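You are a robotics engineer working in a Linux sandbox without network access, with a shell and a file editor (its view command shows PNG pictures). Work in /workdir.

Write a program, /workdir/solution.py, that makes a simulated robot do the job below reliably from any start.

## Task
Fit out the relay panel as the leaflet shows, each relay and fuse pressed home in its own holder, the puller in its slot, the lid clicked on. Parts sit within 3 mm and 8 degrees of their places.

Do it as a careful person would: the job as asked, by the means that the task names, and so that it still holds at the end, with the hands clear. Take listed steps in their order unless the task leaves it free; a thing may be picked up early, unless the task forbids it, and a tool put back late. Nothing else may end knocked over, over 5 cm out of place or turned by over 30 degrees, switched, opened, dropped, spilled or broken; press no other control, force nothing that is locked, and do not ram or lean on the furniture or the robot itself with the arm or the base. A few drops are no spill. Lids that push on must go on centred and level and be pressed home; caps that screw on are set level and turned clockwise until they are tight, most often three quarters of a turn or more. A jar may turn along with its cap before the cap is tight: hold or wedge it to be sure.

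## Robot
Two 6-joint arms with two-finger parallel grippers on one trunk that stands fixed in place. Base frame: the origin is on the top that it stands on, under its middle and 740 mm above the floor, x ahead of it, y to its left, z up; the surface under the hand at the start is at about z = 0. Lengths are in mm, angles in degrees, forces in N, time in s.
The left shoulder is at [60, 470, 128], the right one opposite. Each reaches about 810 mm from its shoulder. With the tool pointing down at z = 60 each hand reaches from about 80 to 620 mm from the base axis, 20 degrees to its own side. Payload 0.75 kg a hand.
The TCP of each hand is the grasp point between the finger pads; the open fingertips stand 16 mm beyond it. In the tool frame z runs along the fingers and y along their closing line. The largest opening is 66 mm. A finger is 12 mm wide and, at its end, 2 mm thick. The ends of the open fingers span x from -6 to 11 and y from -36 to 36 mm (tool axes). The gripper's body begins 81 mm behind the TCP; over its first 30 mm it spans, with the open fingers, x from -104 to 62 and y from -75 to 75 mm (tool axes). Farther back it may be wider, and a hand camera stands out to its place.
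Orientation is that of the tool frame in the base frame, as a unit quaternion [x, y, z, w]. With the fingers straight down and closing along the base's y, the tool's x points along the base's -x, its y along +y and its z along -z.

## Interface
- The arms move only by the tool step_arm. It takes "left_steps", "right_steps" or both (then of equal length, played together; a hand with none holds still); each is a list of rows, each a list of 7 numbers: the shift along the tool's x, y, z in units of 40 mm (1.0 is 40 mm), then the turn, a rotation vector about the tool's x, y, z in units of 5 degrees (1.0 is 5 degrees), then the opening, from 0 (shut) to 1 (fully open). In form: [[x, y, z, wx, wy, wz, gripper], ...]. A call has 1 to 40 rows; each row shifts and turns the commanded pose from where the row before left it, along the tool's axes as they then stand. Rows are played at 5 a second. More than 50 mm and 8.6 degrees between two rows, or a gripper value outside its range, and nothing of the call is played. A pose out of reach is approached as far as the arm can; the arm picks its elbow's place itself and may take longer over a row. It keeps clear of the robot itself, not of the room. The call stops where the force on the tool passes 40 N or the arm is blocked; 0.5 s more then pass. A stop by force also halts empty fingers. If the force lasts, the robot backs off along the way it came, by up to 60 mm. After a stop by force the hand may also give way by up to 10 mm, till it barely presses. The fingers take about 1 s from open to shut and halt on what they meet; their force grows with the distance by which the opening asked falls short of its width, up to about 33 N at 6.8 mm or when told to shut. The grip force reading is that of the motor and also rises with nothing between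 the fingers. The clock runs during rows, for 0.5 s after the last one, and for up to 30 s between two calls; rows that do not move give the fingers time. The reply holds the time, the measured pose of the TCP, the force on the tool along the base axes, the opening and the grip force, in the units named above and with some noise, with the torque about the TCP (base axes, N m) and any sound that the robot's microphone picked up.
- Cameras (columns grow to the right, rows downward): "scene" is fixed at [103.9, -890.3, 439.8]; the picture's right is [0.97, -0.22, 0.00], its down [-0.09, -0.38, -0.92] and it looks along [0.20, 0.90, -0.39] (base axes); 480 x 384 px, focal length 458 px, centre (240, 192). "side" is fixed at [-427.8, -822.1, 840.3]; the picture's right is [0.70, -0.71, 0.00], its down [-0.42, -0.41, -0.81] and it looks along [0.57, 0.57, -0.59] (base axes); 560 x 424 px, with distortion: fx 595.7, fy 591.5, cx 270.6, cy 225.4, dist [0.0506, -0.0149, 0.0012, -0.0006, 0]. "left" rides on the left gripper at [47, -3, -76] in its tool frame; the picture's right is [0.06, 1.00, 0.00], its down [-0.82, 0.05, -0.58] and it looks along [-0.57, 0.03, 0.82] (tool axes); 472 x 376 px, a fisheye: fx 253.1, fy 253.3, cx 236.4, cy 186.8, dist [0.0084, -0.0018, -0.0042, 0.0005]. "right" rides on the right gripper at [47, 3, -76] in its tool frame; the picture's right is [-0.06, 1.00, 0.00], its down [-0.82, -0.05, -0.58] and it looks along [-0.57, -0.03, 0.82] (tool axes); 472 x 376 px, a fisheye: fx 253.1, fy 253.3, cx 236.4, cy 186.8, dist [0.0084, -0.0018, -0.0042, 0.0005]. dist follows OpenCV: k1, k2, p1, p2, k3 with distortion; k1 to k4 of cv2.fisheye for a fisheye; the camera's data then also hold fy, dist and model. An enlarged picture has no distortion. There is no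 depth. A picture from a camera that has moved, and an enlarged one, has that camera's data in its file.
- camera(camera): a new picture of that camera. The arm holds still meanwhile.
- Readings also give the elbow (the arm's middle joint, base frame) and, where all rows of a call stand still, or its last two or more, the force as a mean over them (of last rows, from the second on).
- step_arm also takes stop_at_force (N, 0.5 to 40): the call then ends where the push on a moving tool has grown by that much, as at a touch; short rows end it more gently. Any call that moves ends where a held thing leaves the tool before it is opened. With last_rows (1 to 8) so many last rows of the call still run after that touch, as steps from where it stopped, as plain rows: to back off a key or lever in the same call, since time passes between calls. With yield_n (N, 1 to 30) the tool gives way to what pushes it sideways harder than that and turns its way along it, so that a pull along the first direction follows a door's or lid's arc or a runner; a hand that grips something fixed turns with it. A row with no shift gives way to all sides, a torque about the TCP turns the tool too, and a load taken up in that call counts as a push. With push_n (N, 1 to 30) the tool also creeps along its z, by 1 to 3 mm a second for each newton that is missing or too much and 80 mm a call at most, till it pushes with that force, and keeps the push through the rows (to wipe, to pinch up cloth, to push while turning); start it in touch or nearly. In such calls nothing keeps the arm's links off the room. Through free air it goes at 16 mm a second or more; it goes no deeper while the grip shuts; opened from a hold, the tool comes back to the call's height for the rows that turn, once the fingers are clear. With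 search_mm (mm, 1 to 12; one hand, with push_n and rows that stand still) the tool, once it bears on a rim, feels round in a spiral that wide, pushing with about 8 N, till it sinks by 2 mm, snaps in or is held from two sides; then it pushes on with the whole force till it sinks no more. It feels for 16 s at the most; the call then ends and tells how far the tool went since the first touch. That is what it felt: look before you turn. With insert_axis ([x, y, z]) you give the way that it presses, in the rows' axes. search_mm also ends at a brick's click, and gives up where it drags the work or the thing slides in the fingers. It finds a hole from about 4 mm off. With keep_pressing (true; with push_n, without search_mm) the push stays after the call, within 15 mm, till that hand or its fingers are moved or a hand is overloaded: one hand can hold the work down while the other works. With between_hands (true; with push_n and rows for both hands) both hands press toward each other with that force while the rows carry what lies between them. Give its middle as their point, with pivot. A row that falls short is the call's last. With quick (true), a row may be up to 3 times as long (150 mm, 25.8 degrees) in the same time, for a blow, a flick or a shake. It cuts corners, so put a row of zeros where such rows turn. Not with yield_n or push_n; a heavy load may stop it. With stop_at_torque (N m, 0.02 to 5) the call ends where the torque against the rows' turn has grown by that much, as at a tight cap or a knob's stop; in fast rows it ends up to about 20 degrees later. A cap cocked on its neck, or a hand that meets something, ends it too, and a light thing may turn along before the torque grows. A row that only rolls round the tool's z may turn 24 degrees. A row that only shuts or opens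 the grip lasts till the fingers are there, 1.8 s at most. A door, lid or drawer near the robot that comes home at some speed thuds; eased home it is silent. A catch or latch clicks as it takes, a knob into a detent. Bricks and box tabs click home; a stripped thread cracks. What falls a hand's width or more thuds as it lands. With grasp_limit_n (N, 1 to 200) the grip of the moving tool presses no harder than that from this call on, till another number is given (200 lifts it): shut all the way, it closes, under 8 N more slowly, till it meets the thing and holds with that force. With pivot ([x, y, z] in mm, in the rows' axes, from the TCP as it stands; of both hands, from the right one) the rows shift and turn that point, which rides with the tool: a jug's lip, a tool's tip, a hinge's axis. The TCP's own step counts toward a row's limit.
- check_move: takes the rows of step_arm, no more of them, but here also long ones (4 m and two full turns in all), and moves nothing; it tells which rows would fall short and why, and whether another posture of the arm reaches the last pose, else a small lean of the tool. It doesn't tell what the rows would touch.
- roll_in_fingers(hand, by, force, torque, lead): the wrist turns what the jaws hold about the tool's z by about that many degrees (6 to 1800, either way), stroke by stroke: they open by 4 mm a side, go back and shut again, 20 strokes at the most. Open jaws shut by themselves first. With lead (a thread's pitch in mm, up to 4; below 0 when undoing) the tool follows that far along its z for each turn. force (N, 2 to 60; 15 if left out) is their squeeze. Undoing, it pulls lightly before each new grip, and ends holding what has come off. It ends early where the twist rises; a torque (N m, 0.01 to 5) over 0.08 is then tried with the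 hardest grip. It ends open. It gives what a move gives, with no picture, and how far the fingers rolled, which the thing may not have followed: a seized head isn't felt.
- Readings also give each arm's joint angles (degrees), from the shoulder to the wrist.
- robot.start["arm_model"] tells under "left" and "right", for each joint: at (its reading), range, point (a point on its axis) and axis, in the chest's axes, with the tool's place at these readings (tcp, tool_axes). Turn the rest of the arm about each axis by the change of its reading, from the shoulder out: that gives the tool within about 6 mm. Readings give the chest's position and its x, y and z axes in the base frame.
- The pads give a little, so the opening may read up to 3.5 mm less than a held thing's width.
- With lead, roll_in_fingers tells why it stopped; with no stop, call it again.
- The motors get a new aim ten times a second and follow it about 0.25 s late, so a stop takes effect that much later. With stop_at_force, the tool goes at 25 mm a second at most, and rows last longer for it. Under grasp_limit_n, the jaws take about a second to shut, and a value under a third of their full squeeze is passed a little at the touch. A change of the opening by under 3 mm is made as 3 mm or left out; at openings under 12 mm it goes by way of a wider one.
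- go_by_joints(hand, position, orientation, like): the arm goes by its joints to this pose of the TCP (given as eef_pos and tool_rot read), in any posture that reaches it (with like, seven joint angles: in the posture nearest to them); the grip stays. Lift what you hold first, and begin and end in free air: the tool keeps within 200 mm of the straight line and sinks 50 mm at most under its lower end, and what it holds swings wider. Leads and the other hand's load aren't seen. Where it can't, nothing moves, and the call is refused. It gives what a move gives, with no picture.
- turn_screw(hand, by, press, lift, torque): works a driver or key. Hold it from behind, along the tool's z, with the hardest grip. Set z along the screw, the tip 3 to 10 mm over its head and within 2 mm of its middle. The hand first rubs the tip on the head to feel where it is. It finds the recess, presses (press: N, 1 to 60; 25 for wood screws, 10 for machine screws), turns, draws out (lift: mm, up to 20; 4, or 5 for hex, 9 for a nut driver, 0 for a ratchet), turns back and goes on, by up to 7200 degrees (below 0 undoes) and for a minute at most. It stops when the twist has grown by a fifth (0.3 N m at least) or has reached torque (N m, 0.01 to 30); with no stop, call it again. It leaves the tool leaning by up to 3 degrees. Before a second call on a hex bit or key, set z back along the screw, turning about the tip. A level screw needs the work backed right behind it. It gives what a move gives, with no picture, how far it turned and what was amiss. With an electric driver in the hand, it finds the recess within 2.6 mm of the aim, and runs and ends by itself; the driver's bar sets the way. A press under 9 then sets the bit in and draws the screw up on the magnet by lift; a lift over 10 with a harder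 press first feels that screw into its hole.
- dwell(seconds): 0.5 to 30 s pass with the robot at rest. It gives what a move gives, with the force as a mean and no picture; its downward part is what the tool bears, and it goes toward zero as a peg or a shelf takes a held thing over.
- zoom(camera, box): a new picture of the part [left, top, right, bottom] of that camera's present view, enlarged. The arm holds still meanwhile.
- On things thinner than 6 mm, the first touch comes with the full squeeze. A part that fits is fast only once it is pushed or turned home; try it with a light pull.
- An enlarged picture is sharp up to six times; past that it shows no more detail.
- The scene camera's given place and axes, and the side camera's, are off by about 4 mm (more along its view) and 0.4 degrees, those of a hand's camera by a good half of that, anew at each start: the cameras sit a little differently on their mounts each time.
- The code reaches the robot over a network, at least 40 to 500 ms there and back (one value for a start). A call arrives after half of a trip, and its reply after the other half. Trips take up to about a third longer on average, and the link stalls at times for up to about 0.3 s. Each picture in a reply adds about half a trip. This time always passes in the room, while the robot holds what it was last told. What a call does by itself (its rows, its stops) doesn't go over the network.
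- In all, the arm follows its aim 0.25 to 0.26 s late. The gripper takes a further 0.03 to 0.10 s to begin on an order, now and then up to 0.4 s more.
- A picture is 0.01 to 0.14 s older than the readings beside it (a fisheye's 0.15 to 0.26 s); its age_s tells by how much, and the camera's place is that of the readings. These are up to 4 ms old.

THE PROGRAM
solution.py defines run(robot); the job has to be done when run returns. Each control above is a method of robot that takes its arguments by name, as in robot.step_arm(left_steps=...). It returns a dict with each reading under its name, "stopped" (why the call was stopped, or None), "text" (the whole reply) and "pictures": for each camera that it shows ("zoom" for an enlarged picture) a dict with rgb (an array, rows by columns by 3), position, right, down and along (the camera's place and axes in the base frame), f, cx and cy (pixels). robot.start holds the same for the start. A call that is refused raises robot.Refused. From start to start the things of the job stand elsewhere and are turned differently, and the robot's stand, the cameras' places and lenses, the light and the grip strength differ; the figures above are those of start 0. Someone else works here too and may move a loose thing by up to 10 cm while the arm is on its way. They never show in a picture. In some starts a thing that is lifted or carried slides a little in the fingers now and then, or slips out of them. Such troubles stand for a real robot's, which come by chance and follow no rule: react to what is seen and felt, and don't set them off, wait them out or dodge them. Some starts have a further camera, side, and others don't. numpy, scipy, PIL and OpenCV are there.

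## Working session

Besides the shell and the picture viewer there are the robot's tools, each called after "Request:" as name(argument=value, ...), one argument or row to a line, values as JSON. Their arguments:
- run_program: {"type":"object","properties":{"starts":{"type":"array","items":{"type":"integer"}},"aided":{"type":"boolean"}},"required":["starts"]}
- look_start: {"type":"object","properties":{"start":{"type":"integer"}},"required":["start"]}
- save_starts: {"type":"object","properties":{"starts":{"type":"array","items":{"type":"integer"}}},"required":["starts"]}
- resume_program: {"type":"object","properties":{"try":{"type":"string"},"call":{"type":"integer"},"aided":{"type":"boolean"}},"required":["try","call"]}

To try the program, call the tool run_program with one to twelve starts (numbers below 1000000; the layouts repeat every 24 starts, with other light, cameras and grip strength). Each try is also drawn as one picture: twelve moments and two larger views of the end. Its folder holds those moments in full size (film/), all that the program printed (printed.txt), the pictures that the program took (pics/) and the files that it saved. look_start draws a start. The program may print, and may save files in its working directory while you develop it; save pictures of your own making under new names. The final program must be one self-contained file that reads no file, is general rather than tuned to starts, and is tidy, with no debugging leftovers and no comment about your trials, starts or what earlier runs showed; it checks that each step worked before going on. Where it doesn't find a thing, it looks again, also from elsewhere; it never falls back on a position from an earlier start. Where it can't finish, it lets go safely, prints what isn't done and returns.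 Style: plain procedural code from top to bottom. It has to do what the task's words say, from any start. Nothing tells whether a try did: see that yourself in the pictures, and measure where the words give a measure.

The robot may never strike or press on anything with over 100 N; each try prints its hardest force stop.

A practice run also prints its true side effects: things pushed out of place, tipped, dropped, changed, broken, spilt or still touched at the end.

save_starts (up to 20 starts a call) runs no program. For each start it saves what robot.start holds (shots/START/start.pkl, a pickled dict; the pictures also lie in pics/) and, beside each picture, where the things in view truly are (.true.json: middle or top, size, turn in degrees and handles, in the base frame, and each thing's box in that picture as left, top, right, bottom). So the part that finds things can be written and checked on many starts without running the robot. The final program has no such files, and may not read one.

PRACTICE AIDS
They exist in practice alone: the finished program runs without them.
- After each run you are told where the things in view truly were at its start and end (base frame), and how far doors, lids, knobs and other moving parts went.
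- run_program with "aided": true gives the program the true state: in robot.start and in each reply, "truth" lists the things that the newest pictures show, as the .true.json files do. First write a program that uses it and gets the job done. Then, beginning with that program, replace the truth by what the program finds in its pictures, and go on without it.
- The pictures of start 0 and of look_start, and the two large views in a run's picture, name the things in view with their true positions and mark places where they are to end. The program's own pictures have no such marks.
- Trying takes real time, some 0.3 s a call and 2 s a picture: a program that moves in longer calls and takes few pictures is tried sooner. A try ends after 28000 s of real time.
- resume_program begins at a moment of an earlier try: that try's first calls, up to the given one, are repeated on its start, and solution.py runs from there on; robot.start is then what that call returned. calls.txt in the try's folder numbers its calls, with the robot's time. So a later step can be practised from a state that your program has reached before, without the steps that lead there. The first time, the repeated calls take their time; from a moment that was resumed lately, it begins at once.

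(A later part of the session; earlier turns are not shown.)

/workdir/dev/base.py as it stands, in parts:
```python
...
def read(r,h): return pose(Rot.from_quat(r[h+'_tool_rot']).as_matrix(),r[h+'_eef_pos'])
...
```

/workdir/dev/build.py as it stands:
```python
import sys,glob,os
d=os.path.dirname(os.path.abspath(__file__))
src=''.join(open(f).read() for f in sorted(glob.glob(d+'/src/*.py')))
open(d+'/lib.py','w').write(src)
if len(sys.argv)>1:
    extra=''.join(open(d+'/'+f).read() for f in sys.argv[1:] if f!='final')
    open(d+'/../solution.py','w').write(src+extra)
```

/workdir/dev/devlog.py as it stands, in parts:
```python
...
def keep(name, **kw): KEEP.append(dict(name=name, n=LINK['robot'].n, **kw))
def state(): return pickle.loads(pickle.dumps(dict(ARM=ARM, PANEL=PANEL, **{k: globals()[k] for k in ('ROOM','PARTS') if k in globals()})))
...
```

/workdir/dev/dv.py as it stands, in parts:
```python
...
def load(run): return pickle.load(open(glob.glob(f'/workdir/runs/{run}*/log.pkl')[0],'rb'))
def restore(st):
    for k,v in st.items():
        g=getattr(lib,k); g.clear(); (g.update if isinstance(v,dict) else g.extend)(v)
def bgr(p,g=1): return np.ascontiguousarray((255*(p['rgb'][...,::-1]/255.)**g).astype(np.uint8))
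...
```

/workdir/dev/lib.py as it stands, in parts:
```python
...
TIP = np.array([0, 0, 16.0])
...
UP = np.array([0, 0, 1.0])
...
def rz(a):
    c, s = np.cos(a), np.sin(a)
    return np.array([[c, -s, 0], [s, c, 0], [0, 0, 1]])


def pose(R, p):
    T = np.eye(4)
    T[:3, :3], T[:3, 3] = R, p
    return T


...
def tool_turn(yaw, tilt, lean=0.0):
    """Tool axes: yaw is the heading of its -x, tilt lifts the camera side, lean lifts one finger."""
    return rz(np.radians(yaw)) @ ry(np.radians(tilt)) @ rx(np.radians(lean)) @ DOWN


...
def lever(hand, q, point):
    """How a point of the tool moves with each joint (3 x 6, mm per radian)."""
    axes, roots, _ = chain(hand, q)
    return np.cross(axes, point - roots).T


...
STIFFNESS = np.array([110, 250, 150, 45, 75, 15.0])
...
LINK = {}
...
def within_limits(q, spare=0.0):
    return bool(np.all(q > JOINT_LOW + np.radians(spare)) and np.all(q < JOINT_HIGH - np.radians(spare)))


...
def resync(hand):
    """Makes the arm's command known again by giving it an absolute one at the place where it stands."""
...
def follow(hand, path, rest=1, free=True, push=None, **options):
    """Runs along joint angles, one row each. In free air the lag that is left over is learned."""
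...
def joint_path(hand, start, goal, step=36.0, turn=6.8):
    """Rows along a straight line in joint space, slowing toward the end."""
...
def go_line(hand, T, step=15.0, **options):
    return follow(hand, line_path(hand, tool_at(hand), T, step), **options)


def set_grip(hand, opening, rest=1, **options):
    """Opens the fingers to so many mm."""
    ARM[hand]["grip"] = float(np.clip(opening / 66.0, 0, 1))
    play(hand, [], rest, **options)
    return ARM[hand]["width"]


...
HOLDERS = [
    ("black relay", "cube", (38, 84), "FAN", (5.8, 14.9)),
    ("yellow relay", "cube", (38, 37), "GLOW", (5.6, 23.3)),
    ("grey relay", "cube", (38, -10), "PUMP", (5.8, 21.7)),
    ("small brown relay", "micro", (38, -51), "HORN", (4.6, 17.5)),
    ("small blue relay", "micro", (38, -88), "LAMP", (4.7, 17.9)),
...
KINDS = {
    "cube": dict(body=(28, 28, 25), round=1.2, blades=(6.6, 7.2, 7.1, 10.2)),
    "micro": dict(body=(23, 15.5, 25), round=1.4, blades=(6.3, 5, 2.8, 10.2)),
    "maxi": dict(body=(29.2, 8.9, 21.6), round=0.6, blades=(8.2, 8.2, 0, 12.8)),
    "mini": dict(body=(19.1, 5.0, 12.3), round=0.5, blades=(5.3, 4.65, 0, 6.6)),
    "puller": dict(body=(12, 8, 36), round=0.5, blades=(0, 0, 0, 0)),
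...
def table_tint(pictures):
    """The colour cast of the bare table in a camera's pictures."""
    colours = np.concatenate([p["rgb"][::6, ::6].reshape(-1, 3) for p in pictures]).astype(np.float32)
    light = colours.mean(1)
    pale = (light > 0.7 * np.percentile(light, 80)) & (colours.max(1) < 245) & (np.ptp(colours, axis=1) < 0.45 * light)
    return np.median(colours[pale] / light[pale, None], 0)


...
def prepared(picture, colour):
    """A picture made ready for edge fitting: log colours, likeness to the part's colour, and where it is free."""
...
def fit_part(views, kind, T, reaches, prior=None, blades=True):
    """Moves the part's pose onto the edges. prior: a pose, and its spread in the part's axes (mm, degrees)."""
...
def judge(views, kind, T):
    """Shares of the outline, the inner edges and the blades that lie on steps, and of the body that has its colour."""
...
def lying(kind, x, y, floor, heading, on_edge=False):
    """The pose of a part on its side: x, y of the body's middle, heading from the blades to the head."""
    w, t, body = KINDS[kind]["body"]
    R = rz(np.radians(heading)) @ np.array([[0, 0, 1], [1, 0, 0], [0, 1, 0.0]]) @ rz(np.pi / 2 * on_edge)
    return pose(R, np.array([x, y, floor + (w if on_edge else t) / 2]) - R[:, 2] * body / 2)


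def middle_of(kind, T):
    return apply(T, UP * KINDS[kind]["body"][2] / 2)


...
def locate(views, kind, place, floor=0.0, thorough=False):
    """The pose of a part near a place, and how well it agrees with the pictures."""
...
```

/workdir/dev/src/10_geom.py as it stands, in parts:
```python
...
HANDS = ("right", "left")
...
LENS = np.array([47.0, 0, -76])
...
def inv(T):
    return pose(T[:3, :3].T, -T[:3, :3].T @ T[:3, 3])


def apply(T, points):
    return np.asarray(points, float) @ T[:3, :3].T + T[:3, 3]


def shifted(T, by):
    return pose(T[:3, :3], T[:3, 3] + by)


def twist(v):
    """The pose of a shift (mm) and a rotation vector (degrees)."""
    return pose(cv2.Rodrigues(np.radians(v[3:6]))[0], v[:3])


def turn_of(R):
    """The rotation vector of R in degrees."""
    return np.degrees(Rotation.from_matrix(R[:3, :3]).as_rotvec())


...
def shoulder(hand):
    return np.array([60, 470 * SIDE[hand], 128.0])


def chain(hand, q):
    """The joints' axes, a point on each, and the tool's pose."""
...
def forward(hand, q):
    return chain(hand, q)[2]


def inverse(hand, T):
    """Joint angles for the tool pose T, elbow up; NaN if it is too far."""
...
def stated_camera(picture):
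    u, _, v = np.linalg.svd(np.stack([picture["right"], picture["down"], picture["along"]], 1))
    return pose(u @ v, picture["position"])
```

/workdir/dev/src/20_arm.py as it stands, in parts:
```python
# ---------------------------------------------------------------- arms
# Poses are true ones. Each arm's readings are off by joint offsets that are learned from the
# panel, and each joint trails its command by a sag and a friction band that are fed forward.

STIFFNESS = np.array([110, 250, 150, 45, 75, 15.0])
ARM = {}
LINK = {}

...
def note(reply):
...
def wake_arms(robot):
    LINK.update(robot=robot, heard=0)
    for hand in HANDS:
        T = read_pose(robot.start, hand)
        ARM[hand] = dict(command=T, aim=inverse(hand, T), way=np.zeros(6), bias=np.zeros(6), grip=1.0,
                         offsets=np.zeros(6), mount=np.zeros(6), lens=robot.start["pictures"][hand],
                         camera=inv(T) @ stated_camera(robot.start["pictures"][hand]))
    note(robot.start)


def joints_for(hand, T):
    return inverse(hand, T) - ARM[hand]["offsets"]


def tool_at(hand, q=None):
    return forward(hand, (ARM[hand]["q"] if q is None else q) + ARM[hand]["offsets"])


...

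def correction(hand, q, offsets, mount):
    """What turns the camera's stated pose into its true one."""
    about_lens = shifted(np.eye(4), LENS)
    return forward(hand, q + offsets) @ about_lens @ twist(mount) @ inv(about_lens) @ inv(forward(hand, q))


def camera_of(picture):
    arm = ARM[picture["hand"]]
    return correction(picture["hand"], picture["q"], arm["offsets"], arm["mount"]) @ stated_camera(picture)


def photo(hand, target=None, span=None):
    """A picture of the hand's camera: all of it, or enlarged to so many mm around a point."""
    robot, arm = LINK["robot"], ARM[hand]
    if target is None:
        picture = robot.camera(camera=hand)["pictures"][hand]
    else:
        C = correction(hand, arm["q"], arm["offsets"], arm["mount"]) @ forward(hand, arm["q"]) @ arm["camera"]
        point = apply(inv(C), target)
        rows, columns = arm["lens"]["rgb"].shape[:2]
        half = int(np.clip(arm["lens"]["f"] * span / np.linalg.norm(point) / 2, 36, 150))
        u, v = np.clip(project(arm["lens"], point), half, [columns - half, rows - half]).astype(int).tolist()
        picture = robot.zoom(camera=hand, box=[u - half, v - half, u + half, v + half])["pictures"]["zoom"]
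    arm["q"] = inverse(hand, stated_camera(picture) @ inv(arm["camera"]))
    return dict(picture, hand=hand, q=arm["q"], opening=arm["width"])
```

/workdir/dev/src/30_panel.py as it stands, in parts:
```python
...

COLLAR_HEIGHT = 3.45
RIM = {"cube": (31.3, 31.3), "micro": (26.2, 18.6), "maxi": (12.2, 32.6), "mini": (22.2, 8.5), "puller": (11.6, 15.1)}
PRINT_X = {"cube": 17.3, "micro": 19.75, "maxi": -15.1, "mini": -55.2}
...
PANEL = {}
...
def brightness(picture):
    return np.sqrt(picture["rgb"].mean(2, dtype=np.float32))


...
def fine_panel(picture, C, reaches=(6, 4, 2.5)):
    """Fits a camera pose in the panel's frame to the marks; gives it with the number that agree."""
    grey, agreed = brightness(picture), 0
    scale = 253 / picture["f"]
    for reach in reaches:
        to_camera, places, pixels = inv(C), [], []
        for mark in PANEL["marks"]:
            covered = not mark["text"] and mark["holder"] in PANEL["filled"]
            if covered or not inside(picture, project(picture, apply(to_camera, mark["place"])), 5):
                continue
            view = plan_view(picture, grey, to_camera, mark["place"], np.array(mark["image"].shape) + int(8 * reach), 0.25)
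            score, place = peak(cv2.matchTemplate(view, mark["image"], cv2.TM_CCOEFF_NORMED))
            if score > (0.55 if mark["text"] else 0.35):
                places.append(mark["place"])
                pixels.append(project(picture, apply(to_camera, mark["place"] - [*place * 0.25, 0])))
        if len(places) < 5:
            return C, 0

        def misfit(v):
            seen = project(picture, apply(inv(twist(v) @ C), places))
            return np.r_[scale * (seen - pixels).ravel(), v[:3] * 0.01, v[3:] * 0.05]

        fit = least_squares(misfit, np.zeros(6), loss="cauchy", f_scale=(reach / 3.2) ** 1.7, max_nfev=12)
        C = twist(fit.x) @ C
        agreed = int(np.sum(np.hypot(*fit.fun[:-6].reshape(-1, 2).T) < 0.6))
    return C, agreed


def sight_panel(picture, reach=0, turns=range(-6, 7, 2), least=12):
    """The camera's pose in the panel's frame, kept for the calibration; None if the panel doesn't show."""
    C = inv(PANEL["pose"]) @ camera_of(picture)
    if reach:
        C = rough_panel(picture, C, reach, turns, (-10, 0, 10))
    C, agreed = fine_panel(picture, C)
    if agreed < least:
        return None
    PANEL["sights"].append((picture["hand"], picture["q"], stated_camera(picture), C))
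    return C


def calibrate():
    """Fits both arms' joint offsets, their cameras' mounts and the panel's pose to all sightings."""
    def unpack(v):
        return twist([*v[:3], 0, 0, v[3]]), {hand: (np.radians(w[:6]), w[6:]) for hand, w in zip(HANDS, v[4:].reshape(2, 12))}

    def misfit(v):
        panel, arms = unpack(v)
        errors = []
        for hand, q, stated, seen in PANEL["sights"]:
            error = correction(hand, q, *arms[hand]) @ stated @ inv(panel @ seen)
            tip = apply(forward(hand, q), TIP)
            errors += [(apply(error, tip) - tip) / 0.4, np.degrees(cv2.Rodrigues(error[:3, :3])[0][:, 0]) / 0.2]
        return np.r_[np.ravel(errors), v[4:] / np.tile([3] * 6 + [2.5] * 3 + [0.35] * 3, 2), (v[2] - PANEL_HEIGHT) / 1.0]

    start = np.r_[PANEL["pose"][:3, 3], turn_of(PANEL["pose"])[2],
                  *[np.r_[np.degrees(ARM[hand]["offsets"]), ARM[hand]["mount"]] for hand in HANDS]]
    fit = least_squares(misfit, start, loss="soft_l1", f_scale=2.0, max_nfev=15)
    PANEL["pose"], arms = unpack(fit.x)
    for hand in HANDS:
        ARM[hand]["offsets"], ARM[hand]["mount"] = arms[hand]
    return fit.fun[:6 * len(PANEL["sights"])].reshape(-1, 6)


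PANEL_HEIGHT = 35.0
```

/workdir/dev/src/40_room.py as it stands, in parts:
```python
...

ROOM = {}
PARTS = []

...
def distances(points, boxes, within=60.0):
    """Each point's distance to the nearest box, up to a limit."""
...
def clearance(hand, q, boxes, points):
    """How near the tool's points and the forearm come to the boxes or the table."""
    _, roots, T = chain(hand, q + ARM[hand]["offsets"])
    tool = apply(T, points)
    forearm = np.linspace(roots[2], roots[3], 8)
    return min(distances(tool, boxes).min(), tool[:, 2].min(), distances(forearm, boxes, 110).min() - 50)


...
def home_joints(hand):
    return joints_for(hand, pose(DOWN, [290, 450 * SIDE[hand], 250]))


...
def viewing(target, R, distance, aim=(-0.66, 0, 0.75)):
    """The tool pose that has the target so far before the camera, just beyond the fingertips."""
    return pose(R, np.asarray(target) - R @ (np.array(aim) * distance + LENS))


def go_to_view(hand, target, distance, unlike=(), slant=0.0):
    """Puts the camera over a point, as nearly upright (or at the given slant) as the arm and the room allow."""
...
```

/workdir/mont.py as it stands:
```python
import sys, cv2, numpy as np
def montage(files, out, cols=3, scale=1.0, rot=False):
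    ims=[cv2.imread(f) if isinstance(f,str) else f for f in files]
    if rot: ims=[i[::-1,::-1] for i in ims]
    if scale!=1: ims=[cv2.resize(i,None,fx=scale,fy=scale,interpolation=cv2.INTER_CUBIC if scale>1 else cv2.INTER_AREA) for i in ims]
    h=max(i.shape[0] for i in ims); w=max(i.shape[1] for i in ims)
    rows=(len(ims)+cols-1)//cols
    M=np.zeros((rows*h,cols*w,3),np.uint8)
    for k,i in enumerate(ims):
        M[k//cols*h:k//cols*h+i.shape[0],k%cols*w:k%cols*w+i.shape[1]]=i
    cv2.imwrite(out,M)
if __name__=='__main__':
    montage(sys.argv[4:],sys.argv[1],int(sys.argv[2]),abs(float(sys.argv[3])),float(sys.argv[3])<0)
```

View /workdir/start0/pics/000_scene.png

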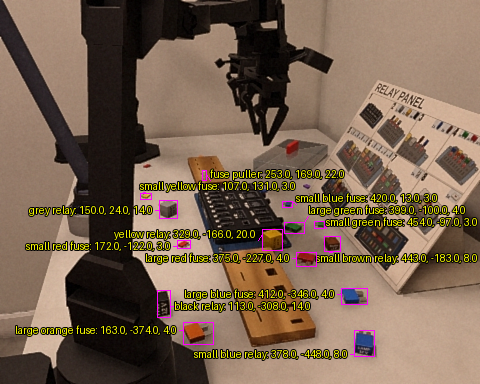

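```bash
cd /workdir/dev && python3 - <<'E'
import re
p='src/20_arm.py'; s=open(p).read()
s=s.replace('''# Poses are true ones. Each arm's readings are off by joint offsets that are learned from the
# panel, and each joint trails its command by a sag and a friction band that are fed forward.
''','''# Poses are true ones. The errors of each arm's joints, camera mount and foot are learned from the
# panel, and each joint trails its command by a sag and a friction band that are fed forward.
''')
s=s.replace('''STIFFNESS = np.array([110, 250, 150, 45, 75, 15.0])
''','''STIFFNESS = np.array([110, 250, 150, 45, 75, 15.0])
ERROR_SPREAD = np.array([3, 3, 3, 3, 3, 3, 2.5, 2.5, 2.5, 0.35, 0.35, 0.35, 4, 4, 3, 0.3, 0.3, 0.01])
''')
s=s.replace('''                         offsets=np.zeros(6), mount=np.zeros(6), lens=robot.start["pictures"][hand],
                         camera=inv(T) @ stated_camera(robot.start["pictures"][hand]))
    note(robot.start)


def joints_for(hand, T):
    return inverse(hand, T) - ARM[hand]["offsets"]


def tool_at(hand, q=None):
    return forward(hand, (ARM[hand]["q"] if q is None else q) + ARM[hand]["offsets"])
''','''                         lens=robot.start["pictures"][hand], camera=inv(T) @ stated_camera(robot.start["pictures"][hand]))
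        set_errors(hand, np.zeros(18))
    note(robot.start)


def set_errors(hand, errors):
    ARM[hand].update(errors=errors, offsets=np.radians(errors[:6]), foot=twist_about(shoulder(hand), errors[12:]),
                     mount=twist_about(LENS, errors[6:12]) @ ARM[hand]["camera"])


def joints_for(hand, T):
    return inverse(hand, inv(ARM[hand]["foot"]) @ T) - ARM[hand]["offsets"]


def tool_at(hand, q=None):
    return ARM[hand]["foot"] @ forward(hand, (ARM[hand]["q"] if q is None else q) + ARM[hand]["offsets"])
''')
a=s.index('def correction('); b=s.index('def photo(')
s=s[:a]+'''def camera_of(picture):
    return tool_at(picture["hand"], picture["q"]) @ ARM[picture["hand"]]["mount"]


'''+s[b:]
s=s.replace('''        C = correction(hand, arm["q"], arm["offsets"], arm["mount"]) @ forward(hand, arm["q"]) @ arm["camera"]
        point = apply(inv(C), target)
''','''        point = apply(inv(tool_at(hand) @ arm["mount"]), target)
''')
open(p,'w').write(s)
p='src/10_geom.py'; s=open(p).read()
s=s.replace('''def turn_of(R):
    """The rotation vector of R in degrees."""
    return np.degrees(Rotation.from_matrix(R[:3, :3]).as_rotvec())
''','''def twist_about(point, v):
    T = twist(v)
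    return shifted(T, point - T[:3, :3] @ point)


def turn_of(R):
    """The rotation vector of R in degrees."""
    return np.degrees(cv2.Rodrigues(np.ascontiguousarray(R[:3, :3]))[0][:, 0])


def twist_of(T):
    return np.r_[T[:3, 3], turn_of(T)]
''')
open(p,'w').write(s)
p='src/30_panel.py'; s=open(p).read()
s=s.replace('''    """Fits a camera pose in the panel's frame to the marks; gives it with the number that agree."""
    grey, agreed = brightness(picture), 0
    scale = 253 / picture["f"]
''','''    """Fits a camera pose in the panel's frame to the marks; gives it, how many agree, and its covariance."""
    grey, scale = brightness(picture), 253 / picture["f"]
''')
s=s.replace("            return C, 0\n","            return C, 0, None\n")
s=s.replace('''        agreed = int(np.sum(np.hypot(*fit.fun[:-6].reshape(-1, 2).T) < 0.6))
    return C, agreed
''','''    agreed = int(np.sum(np.hypot(*fit.fun[:-6].reshape(-1, 2).T) < 0.6))
    return C, agreed, np.linalg.inv(fit.jac.T @ fit.jac + 1e-6 * np.eye(6)) * 0.25 ** 2
''')
s=s.replace('''    C, agreed = fine_panel(picture, C)
''','''    C, agreed, covariance = fine_panel(picture, C)
''')
s=s.replace('''    PANEL["sights"].append((picture["hand"], picture["q"], stated_camera(picture), C))
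''','''    whiten = np.linalg.inv(np.linalg.cholesky(covariance + np.diag([0.15] * 3 + [0.05] * 3) ** 2))
    PANEL["sights"].append(dict(hand=picture["hand"], q=picture["q"], seen=inv(C), whiten=whiten))
''')
a=s.index('def calibrate(')
s=s[:a]+'''def calibrate():
    """Fits both arms' errors and the panel's place and turn to all sightings."""
    def misfit(v):
        PANEL["pose"] = twist([v[0], v[1], PANEL_HEIGHT, 0, 0, v[2]])
        for hand, errors in zip(HANDS, v[3:].reshape(2, -1)):
            set_errors(hand, errors)
        off = [s["whiten"] @ twist_of(inv(PANEL["pose"]) @ camera_of(s) @ s["seen"]) for s in PANEL["sights"]]
        return np.r_[np.ravel(off), v[3:] / np.tile(ERROR_SPREAD, 2)]

    v = np.r_[twist_of(PANEL["pose"])[[0, 1, 5]], ARM[HANDS[0]]["errors"], ARM[HANDS[1]]["errors"]]
    for step in range(5):
        off = misfit(v)
        if step in (0, 2):
            slopes = np.array([(misfit(v + nudge) - off) / 0.01 for nudge in 0.01 * np.eye(len(v))])
        weight = 1 / np.hypot(1, off / 2.5) if step else 1.0
        v = v - np.linalg.solve(slopes * weight @ slopes.T, slopes @ (weight * off))
    return misfit(v)
'''
s=s.replace("COLLAR_HEIGHT = 3.45\n","PANEL_HEIGHT, COLLAR_HEIGHT = 34.0, 3.45\n")
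open(p,'w').write(s)
p='src/40_room.py'; s=open(p).read()
s=s.replace('''    _, roots, T = chain(hand, q + ARM[hand]["offsets"])
    tool = apply(T, points)
''','''    _, roots, T = chain(hand, q + ARM[hand]["offsets"])
    tool = apply(ARM[hand]["foot"] @ T, points)
''')
open(p,'w').write(s)
E
python3 build.py && cat > t4.py <<'E'
from dv import *
import time
ALL=pickle.load(open('/tmp/cal.pkl','rb'))
ST={}
for n in range(10):
    D=load(f'012_start{n}'); restore([k for k in D['keep'] if k['name']=='state'][-1]['st'])
    for h in HANDS: set_errors(h,np.r_[np.degrees(ARM[h]['offsets']),ARM[h]['mount'],np.zeros(6)])
    PANEL['sights']=[]
    for k in D['keep']:
        if k['name'] in('cal','survey'): sight_panel(k['pic'],0,least=15)
    t=time.time(); e=calibrate(); t=time.time()-t
    out=[]
    for h in HANDS:
        E=[]
        for hh,q,st,x,tc,way in ALL[n][1]:
            if hh!=h: continue
            C=camera_of(dict(hand=h,q=q)); u=C[:3,:3]@x; p=C[:3,3]+u*(tc[2]-C[2,3])/u[2]
            E.append(np.r_[(p-tc)[:2],(apply(C,x)-tc)[2],tc[:2]])
        E=np.array(E); out.append(E)
    A=np.concatenate(out); 
    # remove the common shift and turn
    M=np.zeros((len(A),2,3)); M[:,0,0]=1; M[:,1,1]=1; M[:,0,2]=-A[:,4]; M[:,1,2]=A[:,3]-295
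    g=np.linalg.lstsq(M.reshape(-1,3),A[:,:2].ravel(),rcond=None)[0]; r=A[:,:2]-M@g
    print(n,len(PANEL['sights']),round(t,1),'chi',e[:-36].std().round(2),'gauge',g*[1,1,57],'xy rms',r.std(0),'max',np.abs(r).max().round(1),'z',np.median(A[:,2]).round(1),A[:,2].std().round(1),'lens',ARM['right']['errors'][6:9],ARM['left']['errors'][6:9])
    ST[n]=pickle.loads(pickle.dumps(dict(ARM=ARM,PANEL=PANEL,ROOM=ROOM)))
pickle.dump(ST,open('/tmp/st.pkl','wb'))
print([k['t'] for k in D['keep'] if k['name']=='close'][0])
E
python3 t4.py
```

```text
0 21 0.1 chi 0.9 gauge [7.79 0.04 0.08] xy rms [0.37 0.36] max 0.9 z -0.5 1.5 lens [ 1.89  0.78 -3.12] [ 1.26  0.55 -2.71]
1 24 0.1 chi 1.05 gauge [ 4.02  0.07 -0.13] xy rms [0.29 0.44] max 0.8 z 0.0 1.2 lens [-0.65 -0.86  3.83] [ 0.25 -0.41  0.48]
2 22 0.1 chi 0.84 gauge [3.51 1.53 0.22] xy rms [0.26 0.38] max 0.8 z -0.1 0.8 lens [ 1.32  1.56 -3.9 ] [ 0.76  1.63 -1.89]
3 22 0.1 chi 0.67 gauge [ 3.9  -1.54 -0.4 ] xy rms [0.32 0.35] max 0.7 z -0.1 1.1 lens [-1.3   1.17 -0.13] [0.97 0.65 1.85]
4 21 0.1 chi 0.9 gauge [-1.73 -1.38 -0.72] xy rms [0.22 0.43] max 0.9 z -1.0 1.2 lens [-3.94  0.22  1.25] [ 0.89  0.1  -2.58]
5 20 0.1 chi 0.74 gauge [-1.08  1.36  0.35] xy rms [0.41 0.35] max 0.9 z -0.5 0.9 lens [ 1.13  2.07 -2.16] [-0.61 -1.35 -1.62]
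6 22 0.1 chi 0.81 gauge [2.41 4.81 0.55] xy rms [2.45 1.25] max 8.9 z -0.6 0.9 lens [ 0.28  0.46 -2.14] [-1.74 -2.08  1.75]
7 18 0.1 chi 0.77 gauge [-3.28 -0.41 -0.3 ] xy rms [0.4  0.37] max 1.1 z -0.6 1.9 lens [-3.03  1.1   0.43] [-0.89  0.59  2.62]
8 21 0.1 chi 0.85 gauge [ 1.64 -1.74 -0.09] xy rms [0.45 0.54] max 1.4 z -0.6 1.2 lens [0.14 2.52 1.86] [-2.92 -0.67  3.45]
9 25 0.1 chi 1.18 gauge [ 0.57 -0.45 -0.47] xy rms [0.4  0.39] max 1.0 z -0.3 1.5 lens [-3.82  3.05  5.1 ] [ 1.42  0.26 -4.82]
{'name': 'small orange fuse', 'centre': [190.0, 407.0, 3.0], 'size': [19.0, 5.0, 19.0], 'yaw': -7.0, 'tilt': 90, 'foot_top_z': [0.0, 5.0]}
```

```bash
cd /workdir/dev && cp /tmp/st.pkl st.pkl && python3 - <<'E'
from dv import *
D=load('012_start0'); k=[k for k in D['keep'] if k['name']=='state'][-1]; print('state call',k['n'],len(D['log']))
seen=set()
for k in D['keep']:
    if k['name']=='close' and str(k['t']) not in seen: seen.add(str(k['t'])); t=k['t']; print(t['name'],t['centre'],t['size'],t['yaw'],t['tilt'])
st=pickle.load(open('st.pkl','rb'))[0]; print(twist_of(st['PANEL']['pose']))
print([l for l in D['log'] if l['name']=='step_arm'][-1]['r']['text'][:900])
E
tail -3 ../runs/012_start0/calls.txt | cut -c1-200
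```

```text
state call 135 136
small orange fuse [279.0, 383.0, 3.0] [19.0, 5.0, 19.0] -108.0 90
small blue fuse [420.0, 13.0, 3.0] [19.0, 5.0, 19.0] 62.0 90
fuse puller [253.0, 169.0, 22.0] [12.0, 8.0, 36.0] -90.0 0
small red fuse [122.0, 339.0, 3.0] [19.0, 5.0, 19.0] -132.0 90
small white fuse [182.0, 158.0, 3.0] [19.0, 5.0, 19.0] 8.0 90
grey relay [150.0, 24.0, 14.0] [28.0, 28.0, 35.0] 129.0 90
small yellow fuse [107.0, 131.0, 3.0] [19.0, 5.0, 19.0] 59.0 90
small blue relay [378.0, -448.0, 8.0] [23.0, 16.0, 35.0] -29.0 90
large blue fuse [412.0, -346.0, 4.0] [29.0, 9.0, 34.0] -99.0 90
small brown relay [443.0, -183.0, 8.0] [23.0, 16.0, 35.0] -4.0 90
large red fuse [375.0, -227.0, 4.0] [29.0, 9.0, 34.0] 143.0 90
large orange fuse [163.0, -374.0, 4.0] [29.0, 9.0, 34.0] -78.0 90
small green fuse [454.0, -97.0, 3.0] [19.0, 5.0, 19.0] 70.0 90
large green fuse [399.0, -100.0, 4.0] [29.0, 9.0, 34.0] -52.0 90
yellow relay [329.0, -166.0, 20.0] [28.0, 28.0, 35.0] -77.0 90
black relay [113.0, -308.0, 14.0] [28.0, 28.0, 35.0] 94.0 90
small red fuse [172.0, -122.0, 3.0] [19.0, 5.0, 19.0] -139.0 90
[302.54 -29.91  34.     0.     0.     0.01]
clock: 250.5
left_eef_pos: [287.0, 457.4, 254.7]
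left_tool_rot: [-0.018, 1.0, 0.021, -0.005]
left_contact_force: [1.0, -0.6, 0.1]
left_wrist_torque: [0.02, 0.01, -0.02]
left_grip_width: 66.1
left_gripper_force: 0.1
left_joint angles: [5.2, -24.2, 0.0, 108.8, -2.4, 96.2, 7.1]
left_elbow: [-8.0, 476.0, 426.1]
right_eef_pos: [282.1, -451.2, 243.3]
right_tool_rot: [-0.014, 0.999, 0.013, -0.032]
right_contact_force: [1.8, 0.5, -1.0]
right_wrist_torque: [0.03, -0.04, -0.06]
right_grip_width: 66.1
right_gripper_force: 0.1
right_joint angles: [3.5, -23.4, 0.0, 110.4, 1.6, 96.5, 1.8]
right_elbow: [-4.0, -474.1, 426.8]
right joints allow a turn about the tool's z of: [170.0, -170.0]
chest position: [-0.0, 0.1, 128.0]
chest axes: [[1.0, 0.0, 0.0], [0.0, 1.0, 0.0], [0.0, 0.0, 1.0]]
hardest press of base, trunk or arm so far: 71 N
stops so far: 1
134 246.9 s step_arm
135 247.0 s zoom
136 250.5 s step_arm
```

```bash
cd /workdir/dev && python3 - <<'E'
from dv import *
import re
for n in range(10):
    D=load(f'012_start{n}'); last=0
    for i,l in enumerate(D['log']):
        m=re.search(r'so far: (\d+) N',l['r'].get('text',''))
        if l['r'].get('stopped') or (m and int(m[1])>last):
            last=int(m[1]) if m else last
            h='left' if 'left_steps' in l['kw'] else 'right'; r=l['r']
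            print(n,l['n'],l['name'],h,r['stopped'],last,r[h+'_eef_pos'],r[h+'_joint angles'],r[h+'_contact_force'],len(l['kw'].get(h+'_steps',[])), r['text'][:160].split('clock')[0])
E
```

```text
0 55 step_arm left stopped in row 5 (left hand): the arm was blocked (upper arm on something outside); the commanded pose is now the measured one 71 [172.3, 196.8, 218.7] [69.6, -31.8, 0.0, 126.6, -3.5, 53.9, -162.8] [-0.1, 1.7, -2.3] 8 
1 55 step_arm left stopped in row 9 (left hand): the arm was blocked (upper arm on something outside); the commanded pose is now the measured one 85 [168.5, 324.1, 220.2] [53.7, -66.3, 0.0, 144.6, -0.3, 57.5, -154.1] [-0.8, -1.5, -2.4] 10 
8 55 step_arm left stopped in row 3 (left hand): the arm was blocked (upper arm on something outside); the commanded pose is now the measured one 41 [177.1, 170.0, 225.6] [70.4, -33.5, 0.0, 132.1, -4.7, 36.5, -151.7] [0.2, 0.3, -0.5] 10 
8 57 step_arm left stopped in row 2 (left hand): the arm was blocked (upper arm on something outside); the commanded pose is now the measured one 41 [177.6, 175.9, 218.3] [70.2, -33.5, 0.0, 132.5, -5.1, 38.0, -150.2] [0.3, 0.1, 0.6] 10 
```

```bash
cd /workdir/dev && python3 - <<'E'
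from dv import *
ims=[]
for n in range(10):
    D=load(f'012_start{n}'); E={h:[] for h in HANDS}
    for l in D['log']:
        r=l['r']
        if 'left_elbow' in r:
            for h in HANDS: E[h].append(r[h+'_elbow'])
            if r.get('stopped'): print('   stop',n,r['left_elbow'])
    print(n,[ (np.array(E[h])[:,0].min(),np.abs(np.array(E[h])[:,1]).max()) for h in HANDS], list(D['start']['pictures']))
    if n in(0,1,8,2,3,4):
        P=D['start']['pictures']; ims.append(cv2.resize(bgr(P.get('side',P['scene']),.8),(400,310)))
cv2.imwrite('/tmp/a.png',np.vstack([np.hstack(ims[:3]),np.hstack(ims[3:])]))
E
```

```text
   stop 0 [21.9, 570.8, 414.0]
0 [(np.float64(-63.0), np.float64(548.9)), (np.float64(-61.1), np.float64(570.8))] ['scene', 'right', 'left', 'side']
   stop 1 [-89.0, 671.9, 303.1]
1 [(np.float64(-10.2), np.float64(480.9)), (np.float64(-89.0), np.float64(672.0))] ['scene', 'right', 'left', 'side']
2 [(np.float64(-62.2), np.float64(551.1)), (np.float64(-23.0), np.float64(560.0))] ['scene', 'right', 'left', 'side']
3 [(np.float64(-9.9), np.float64(497.0)), (np.float64(-67.0), np.float64(548.1))] ['scene', 'right', 'left', 'side']
4 [(np.float64(-60.0), np.float64(553.1)), (np.float64(-65.0), np.float64(550.0))] ['scene', 'right', 'left', 'side']
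5 [(np.float64(-67.8), np.float64(550.8)), (np.float64(-68.0), np.float64(548.9))] ['scene', 'right', 'left', 'side']
6 [(np.float64(-7.1), np.float64(496.9)), (np.float64(-60.9), np.float64(550.1))] ['scene', 'right', 'left', 'side']
7 [(np.float64(-105.9), np.float64(628.0)), (np.float64(-13.0), np.float64(480.0))] ['scene', 'right', 'left', 'side']
   stop 8 [21.1, 579.0, 410.9]
   stop 8 [20.9, 578.9, 411.0]
8 [(np.float64(-65.0), np.float64(550.1)), (np.float64(-68.9), np.float64(579.0))] ['scene', 'right', 'left', 'side']
9 [(np.float64(-8.0), np.float64(539.8)), (np.float64(-67.1), np.float64(549.9))] ['scene', 'right', 'left', 'side']
```

View /tmp/a.png

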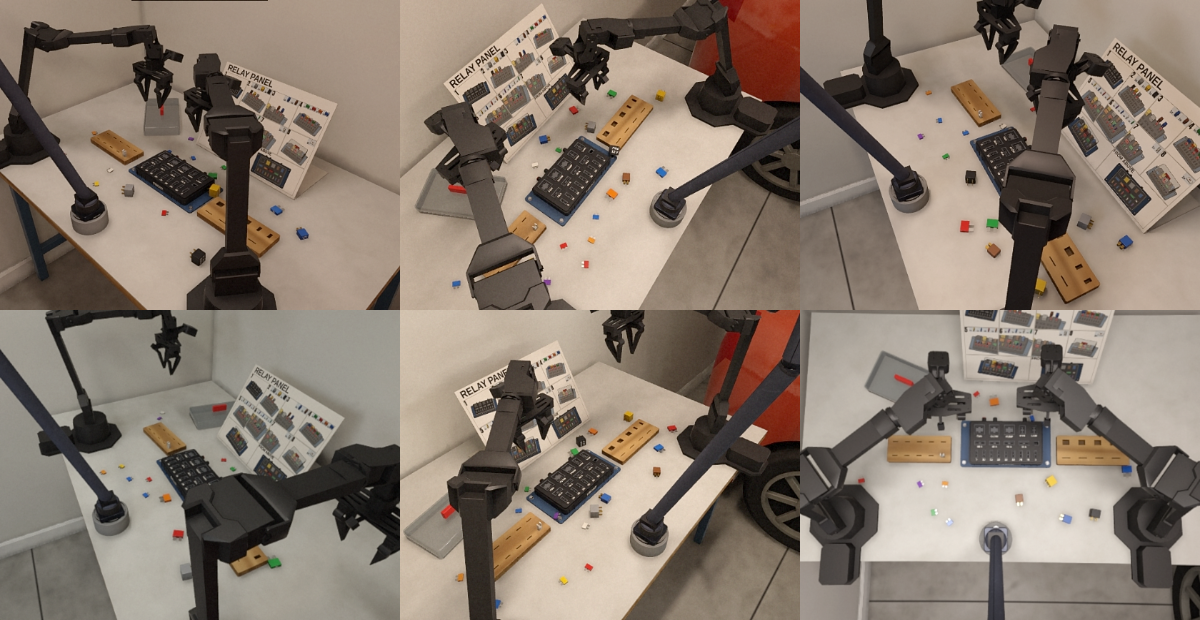

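```bash
cd /workdir/dev && python3 - <<'E'
p='src/40_room.py'; s=open(p).read()
s=s.replace('''    """How near the tool's points and the forearm come to the boxes or the table."""''','''    """How near the tool's points and the arm come to the boxes, the table, or walls that may stand around it."""''')
s=s.replace('''    return min(distances(tool, boxes).min(), tool[:, 2].min(), distances(forearm, boxes, 110).min() - 50)
''','''    return min(distances(tool, boxes).min(), tool[:, 2].min(), distances(forearm, boxes, 110).min() - 50,
               TABLE_END - np.abs(tool[:, 1]).max(), TABLE_END - 45 - np.abs(forearm[:, 1]).max(), TABLE_BACK - tool[:, 0].max())
''')
s=s.replace("ROOM = {}\n","TABLE_END, TABLE_BACK = 598.0, 710.0\nROOM = {}\n")
open(p,'w').write(s)
E
cat > e7.py <<'E'
def tip_error(hand,T,point=TIP): return apply(tool_at(hand),point)-apply(T,point)
def settle(hand,T,tol=.35,tries=6,point=TIP):
    E=[]
    for _ in range(tries):
        e=tip_error(hand,T,point); E.append(e)
        if np.hypot(*e[:2])<tol and abs(e[2])<3*tol: break
        follow(hand,[joints_for(hand,T)],rest=1)
    print('  settle',len(E),E[0],E[-1]); keep('settle',E=E)
def look(hand,kind,col,c):
    rays=[];views=[]
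    for k in range(2):
        ray=go_to_view(hand,c,205,rays,25*k); rays.append(ray); views.append(prepared(photo(hand,c,90),col))
    T,J,gap=locate(views,kind,c); m=middle_of(kind,T); edge=abs(T[2,0])>.7
    T=lying(kind,m[0],m[1],0,np.degrees(np.arctan2(T[1,2],T[0,2])),edge)
    T=fit_part(views,kind,T,(1.5,1),(T,[3,.3,3,.1,5,.1] if not edge else [.3,3,3,5,.1,.1]))
    keep('look',pics=[v['picture'] for v in views],T=T,kind=kind,col=col); print('look',kind,middle_of(kind,T),heading(T),edge,J,gap)
    return T
def heading(T): return np.degrees(np.arctan2(T[1,2],T[0,2]))
def spy(name,c=None):
    p=photo('left',c,110) if c is not None else photo('left'); keep(name,pic=p,spy=1)
def spy_at(c,yaw=90,tilt=-15,d=190):
    for yaw,tilt in ((yaw,tilt),(yaw,0),(yaw,12),(yaw,25)):
        q=joints_for('left',viewing(c,tool_turn(yaw,tilt),d,(-.8,0,.6)))
        if within_limits(q): break
    follow('left',joint_path('left',ARM['left']['q'],q),rest=2)
def grip(hand,w):
    set_grip(hand,w,rest=1); return ARM[hand]['width']
def pick(hand,kind,P,R,G,zp):
    w,t,body=KINDS[kind]['body']
    T=pose(R,apply(P,[0,0,zp])-R@G)
    low=apply(T,[[8.2,0,16],[-1.8,0,16]])[:,2].min()
    T=shifted(T,UP*max(0,.3-low))
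    grip(hand,w+10); ok=travel0(hand,shifted(T,UP*(t+25))); go_line(hand,shifted(T,UP*(t+4)),8); settle(hand,shifted(T,UP*(t+4)),.7)
    keep('prepick',pic=photo(hand))
    go_line(hand,T,5); e=tip_error(hand,T); f=ARM[hand]['force']
    wd=grip(hand,0); H=inv(tool_at(hand))@P
    print('pick',ok,e,f,'width',wd,tip_error(hand,T)); 
    go_line(hand,shifted(T,UP*30),10,rest=2)
    return H
def travel0(hand,T):
    q=joints_for(hand,T)
    if not within_limits(q): print('LIMIT',np.degrees(q)); raise RuntimeError
    a=ARM[hand]['q']; A=tool_at(hand); z=max(150,A[2,3]); 
    r=[joints_for(hand,shifted(X,UP*max(0,140-X[2,3]))) for X in (A,T)]+[q]
    return follow(hand,[x for u,v in zip([a]+r,r) for x in joint_path(hand,u,v)])
def in_hand(hand,kind,col,H):
    p=photo(hand,middle_of(kind,tool_at(hand)@H),60); v=prepared(p,col); T=tool_at(hand)@H
    F=fit_part([v],kind,T,(3,2,1,1),(T,[2,2,1,6,2,2])); N=inv(tool_at(hand))@F
    keep('inhand',pic=p,T=F,T0=T,kind=kind,col=col); print('in hand',twist_of(inv(H)@N),judge([v],kind,F)); return N
def do(name,index,c,yaw,theta,off=(0,0,0),flip=False):
    hand='right'; kind=HOLDERS[index][1]; col=name.split()[-2]; c=np.array(c)+[7.8,0,0]; w,t,body=KINDS[kind]['body']
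    grip(hand,66); P=look(hand,kind,col,c); edge=abs(P[2,0])>.7
    S=lying(kind,170,-200,0,-40,edge)
    best=None
    for y in (0,180):
        q1=joints_for(hand,pose(tool_turn(heading(P)+y,0),middle_of(kind,P))); q2=joints_for(hand,pose(tool_turn(heading(S)+y,0),middle_of(kind,S)))
        cost=max(abs(q1[5]),abs(q2[5]))
        if best is None or cost<best[0]: best=(cost,y)
    H=pick(hand,kind,P,tool_turn(heading(P)+best[1],0),np.array([3.2,0,11]),body/2)
    T=S@inv(H); travel0(hand,shifted(T,UP*12)); go_line(hand,shifted(T,UP*-.5),4); print('put',tip_error(hand,T),ARM[hand]['force']); S=tool_at(hand)@H; grip(hand,w+10); go_line(hand,shifted(T,UP*40))
    print('staged',middle_of(kind,S),heading(S)); P=look(hand,kind,col,middle_of(kind,S))
    H=pick(hand,kind,P,tool_turn(heading(P)+180,-theta),np.array([3.2,0,12.5]),{'mini':7.5,'maxi':14.5,'micro':17,'cube':17}[kind])
    H=in_hand(hand,kind,col,H)
    G=[PANEL['pose']@pose(rz(np.radians(a)),[*HOLDERS[index][2],0]) for a in ((90,270) if kind in('cube','maxi') else (0,180))]
    G=max(G,key=lambda g:-(g@inv(H))[:2,2]@[.5,-1]); G=shifted(G,np.array(off,float))
    L=KINDS[kind]['blades'][3]; tip=apply(H,[0,0,-L]); T=G@inv(H)
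    travel0(hand,shifted(T,UP*(L+30))); go_line(hand,shifted(T,UP*(L+7)),6); settle(hand,shifted(T,UP*(L+7)),point=tip)
    spy_at(G[:3,3]); p=photo(hand); C=sight_panel(p); keep('hover',pic=p)
    if C is not None: print('panel says',apply(PANEL['pose']@C@inv(camera_of(p))@tool_at(hand),tip)-apply(tool_at(hand),tip))
    H=in_hand(hand,kind,col,H); tip=apply(H,[0,0,-L]); T=G@inv(H); spy('s',G[:3,3])
    for h in list(np.arange(L+4,4.9,-3))+[2.5]:
        go_line(hand,shifted(T,UP*h),3,free=h>L); print('  h',round(h,1),tip_error(hand,T,tip),ARM[hand]['force'],LINK['heard'])
        if h>L: settle(hand,shifted(T,UP*h),point=tip)
    spy('s',G[:3,3]); in_hand(hand,kind,col,H)
    grip(hand,w+7); go_line(hand,shifted(T,UP*45)); spy('s',G[:3,3]); grip(hand,0)
    R=tool_turn(-90,0); T=pose(R,G[:3,3]+UP*body-R@[3.2,0,16]); go_line(hand,shifted(T,UP*40)); go_line(hand,shifted(T,UP*10),8); settle(hand,shifted(T,UP*10),.7)
    go_line(hand,shifted(T,UP*2),3,free=False); q=joints_for(hand,T)
    for F in (0,5,10,15,20,25,30):
        dq=lever(hand,q,T[:3,3]).T@(-UP*F)/1000/STIFFNESS
        follow(hand,[q],rest=2,free=False,push=dq); print('  F',F,tip_error(hand,T),ARM[hand]['force'],LINK['heard'],[l for l in LINK['robot'].last['text'].split('\n') if 'sound' in l or 'click' in l])
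        if LINK['heard']: break
    LINK['heard']=0; spy('s',G[:3,3]); go_line(hand,shifted(T,UP*60)); spy('s',G[:3,3])
    follow('left',joint_path('left',ARM['left']['q'],home_joints('left')))
def main(robot):
    LINK.update(robot=robot,heard=0); restore(pickle.load(open('/workdir/dev/st.pkl','rb'))[0]); note(robot.start)
    for h in HANDS: resync(h); ARM[h]['tint']=np.array([1.12,.99,.88])
    for h in HANDS: ARM[h]['tint']=table_tint([photo(h)])
    do('black relay',0,(113,-308,14),0,52)
    do('small red fuse',10,(172,-122,3),0,52)
    do('large orange fuse',6,(163,-374,4),0,52)
    keep('state',st=state())
E
python3 build.py devlog.py e7.py; cd /workdir; python3 -c "import solution"
```

```text
(no output)
```

Request:
resume_program(
  try="012_start0",
  call=136,
)

```text
start 0: the program ran to its end; ended at 347 s after 71 calls; force stops 0; side effects: panel relay is still touched; picture: runs/013_start0/film.png
truly, at the start (base frame, mm): fuse puller middle [253.0, 169.0, 22.0], turned -90.0 degrees; black relay middle [113.0, -308.0, 14.0], turned 94.0 degrees; yellow relay middle [329.0, -166.0, 20.0], turned -77.0 degrees; grey relay middle [150.0, 24.0, 14.0], turned 129.0 degrees; small brown relay middle [443.0, -183.0, 8.0], turned -4.0 degrees; small blue relay middle [378.0, -448.0, 8.0], turned -29.0 degrees; large blue fuse middle [412.0, -346.0, 4.0], turned -99.0 degrees; large orange fuse middle [163.0, -374.0, 4.0], turned -78.0 degrees; large red fuse middle [375.0, -227.0, 4.0], turned 143.0 degrees; large green fuse middle [399.0, -100.0, 4.0], turned -52.0 degrees; small orange fuse middle [279.0, 383.0, 3.0], turned -108.0 degrees; small red fuse middle [122.0, 339.0, 3.0], turned -132.0 degrees; small blue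 fuse middle [420.0, 13.0, 3.0], turned 62.0 degrees; small yellow fuse middle [107.0, 131.0, 3.0], turned 59.0 degrees; small red fuse middle [172.0, -122.0, 3.0], turned -139.0 degrees; small green fuse middle [454.0, -97.0, 3.0], turned 70.0 degrees
truly, at the end (base frame, mm): fuse puller middle [253.0, 169.0, 22.0], turned -90.0 degrees; black relay middle [340.0, 54.0, 52.0], turned -90.0 degrees; yellow relay middle [329.0, -166.0, 20.0], turned -77.0 degrees; grey relay middle [150.0, 24.0, 14.0], turned 129.0 degrees; small brown relay middle [443.0, -183.0, 8.0], turned -4.0 degrees; small blue relay middle [378.0, -448.0, 8.0], turned -29.0 degrees; large blue fuse middle [412.0, -346.0, 4.0], turned -99.0 degrees; large orange fuse middle [163.0, -374.0, 4.0], turned -78.0 degrees; large red fuse middle [375.0, -227.0, 4.0], turned 143.0 degrees; large green fuse middle [399.0, -100.0, 4.0], turned -52.0 degrees; small orange fuse middle [279.0, 383.0, 3.0], turned -108.0 degrees; small red fuse middle [122.0, 339.0, 3.0], turned -132.0 degrees; small blue fuse middle [420.0, 13.0, 3.0], turned 62.0 degrees; small yellow fuse middle [107.0, 131.0, 3.0], turned 59.0 degrees; small red fuse middle [172.0, -122.0, 3.0], turned -139.0 degrees; small green fuse middle [454.0, -97.0, 3.0], turned 70.0 degrees
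]
in hand [ 0.22  0.7  -0.53 -0.6  -0.46 -0.17] [0.66 0.   0.   0.6 ]
  settle 4 [-0.36 -0.65  0.4 ] [ 0.15  0.06 -0.29]
in hand [ 0.37 -0.13  0.29 -0.32 -0.6   0.26] [0.69 0.   0.   0.42]
  h 14.2 [ 7.57 -6.35  9.49] [ 3.9  0.1 -2.1] 0
  settle 6 [ 7.57 -6.35 -4.71] [ 8.71 -4.85 -2.44]
  h 11.2 [ 8.25 -4.21 11.93] [ -2.2 -15.3  -2.7] 0
  settle 6 [ 8.25 -4.21  0.73] [ 7.93 -4.76 -0.21]
  h 8.2 [ 8.51 -4.2  11.05] [ -2.6 -14.7  -0.9] 0
  h 5.2 [ 8.31 -3.32 10.78] [ -3.7 -17.6   2.1] 0
  h 2.5 [ 7.67 -3.55 10.82] [ 0.  -9.7 -8.9] 0
in hand [ 0.06 -0.15  0.14 -0.41 -0.06  0.22] [0.65 0.   0.   0.46]
Traceback (most recent call last):
  File "solution.py", line 964, in run
    try: main(p)
         ~~~~^^^
  File "solution.py", line 1056, in main
    do('black relay',0,(113,-308,14),0,52)
    ~~^^^^^^^^^^^^^^^^^^^^^^^^^^^^^^^^^^^^
  File "solution.py", line 1044, in do
    R=tool_turn(-90,0); T=pose(R,G[:3,3]+UP*body-R@[3.2,0,16]); go_line(hand,shifted(T,UP*40)); go_line(hand,shifted(T,UP*10),8); settle(hand,shifted(T,UP*10),.7)
                                                                ~~~~~~~^^^^^^^^^^^^^^^^^^^^^^^
  File "solution.py", line 292, in go_line
    return follow(hand, line_path(hand, tool_at(hand), T, step), **options)
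  File "solution.py", line 265, in follow
    count = int(max(np.linalg.norm(step[:3, 3]) / 49, np.linalg.norm(turn_of(step)) / 8.5)) + 1
            ~~~^^^^^^^^^^^^^^^^^^^^^^^^^^^^^^^^^^^^^^^^^^^^^^^^^^^^^^^^^^^^^^^^^^^^^^^^^^^^
ValueError: cannot convert float NaN to integer
Traceback (most recent call last):
  File "solution.py", line 964, in run
    try: main(p)
         ~~~~^^^
  File "solution.py", line 1056, in main
    do('black relay',0,(113,-308,14),0,52)
    ~~^^^^^^^^^^^^^^^^^^^^^^^^^^^^^^^^^^^^
  File "solution.py", line 1044, in do
    R=tool_turn(-90,0); T=pose(R,G[:3,3]+UP*body-R@[3.2,0,16]); go_line(hand,shifted(T,UP*40)); go_line(hand,shifted(T,UP*10),8); settle(hand,shifted(T,UP*10),.7)
                                                                ~~~~~~~^^^^^^^^^^^^^^^^^^^^^^^
  File "solution.py", line 292, in go_line
    return follow(hand, line_path(hand, tool_at(hand), T, step), **options)
  File "solution.py", line 265, in follow
    count = int(max(np.linalg.norm(step[:3, 3]) / 49, np.linalg.norm(turn_of(step)) / 8.5)) + 1
            ~~~^^^^^^^^^^^^^^^^^^^^^^^^^^^^^^^^^^^^^^^^^^^^^^^^^^^^^^^^^^^^^^^^^^^^^^^^^^^^
ValueError: cannot convert float NaN to integer

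calls 71 clock 346.7 real 176 cpu 2
```

```bash
cd /workdir/dev && head -c 1500 ../runs/013_start0/printed.txt; python3 - <<'E'
from dv import *
D=load('013_start0')
for l in D['log']:
    t=l['r'].get('text','').split('clock')[0].strip()
    if l['name']=='step_arm' and t: print(l['n'],list(l['kw']),t[:300])
ims=[cv2.resize(bgr(k['pic'],.8),(300,300)) for k in D['keep'] if 'pic' in k][:8]
cv2.imwrite('/tmp/a.png',np.vstack([np.hstack(ims[:4]),np.hstack(ims[4:8])]))
print([k['name'] for k in D['keep'] if 'pic' in k])
E
```

```text
look cube [ 121.55 -312.61   13.78] -86.93492007116244 True [0.77 0.27 0.42 0.73] 0.11411106879571342
  settle 6 [0.47 0.74 0.15] [2.25 1.55 0.66]
pick True [0.08 1.36 0.28] [-0.3 -0.3  2.4] width 26.9 [-0.03  1.03 -0.24]
put [-0.77 -0.81 -0.42] [-0.2 -2.6  6.4]
staged [ 169.28 -200.77   13.57] -39.75397502848168
look cube [ 170.24 -199.99   13.76] -39.586592119944804 True [0.83 0.37 0.52 0.88] 0.19153880145806812
  settle 1 [-0.46 -0.18 -0.21] [-0.46 -0.18 -0.21]
pick True [0.43 0.15 0.25] [0.9 0.6 1.5] width 26.9 [0.13 0.48 0.06]
in hand [ 0.22  0.7  -0.53 -0.6  -0.46 -0.17] [0.66 0.   0.   0.6 ]
  settle 4 [-0.36 -0.65  0.4 ] [ 0.15  0.06 -0.29]
in hand [ 0.37 -0.13  0.29 -0.32 -0.6   0.26] [0.69 0.   0.   0.42]
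  h 14.2 [ 7.57 -6.35  9.49] [ 3.9  0.1 -2.1] 0
  settle 6 [ 7.57 -6.35 -4.71] [ 8.71 -4.85 -2.44]
  h 11.2 [ 8.25 -4.21 11.93] [ -2.2 -15.3  -2.7] 0
  settle 6 [ 8.25 -4.21  0.73] [ 7.93 -4.76 -0.21]
  h 8.2 [ 8.51 -4.2  11.05] [ -2.6 -14.7  -0.9] 0
  h 5.2 [ 8.31 -3.32 10.78] [ -3.7 -17.6   2.1] 0
  h 2.5 [ 7.67 -3.55 10.82] [ 0.  -9.7 -8.9] 0
in hand [ 0.06 -0.15  0.14 -0.41 -0.06  0.22] [0.65 0.   0.   0.46]
Traceback (most recent call last):
  File "solution.py", line 964, in run
    try: main(p)
         ~~~~^^^
  File "solution.py", line 1056, in main
    do('black relay',0,(113,-308,14),0,52)
    ~~^^^^^^^^^^^^^^^^^^^^^^^^^^^^^^^^^^^^
  File "solution.py", line 1044, in do
    R=tool_turn(-90,0); T=pose(R,G[:3,3]+UP*body-R@[3.2,0,16]); go_line(hand,shifted(['prepick', 'prepick', 'inhand', 'hover', 'inhand', 's', 's', 'inhand', 's']
```

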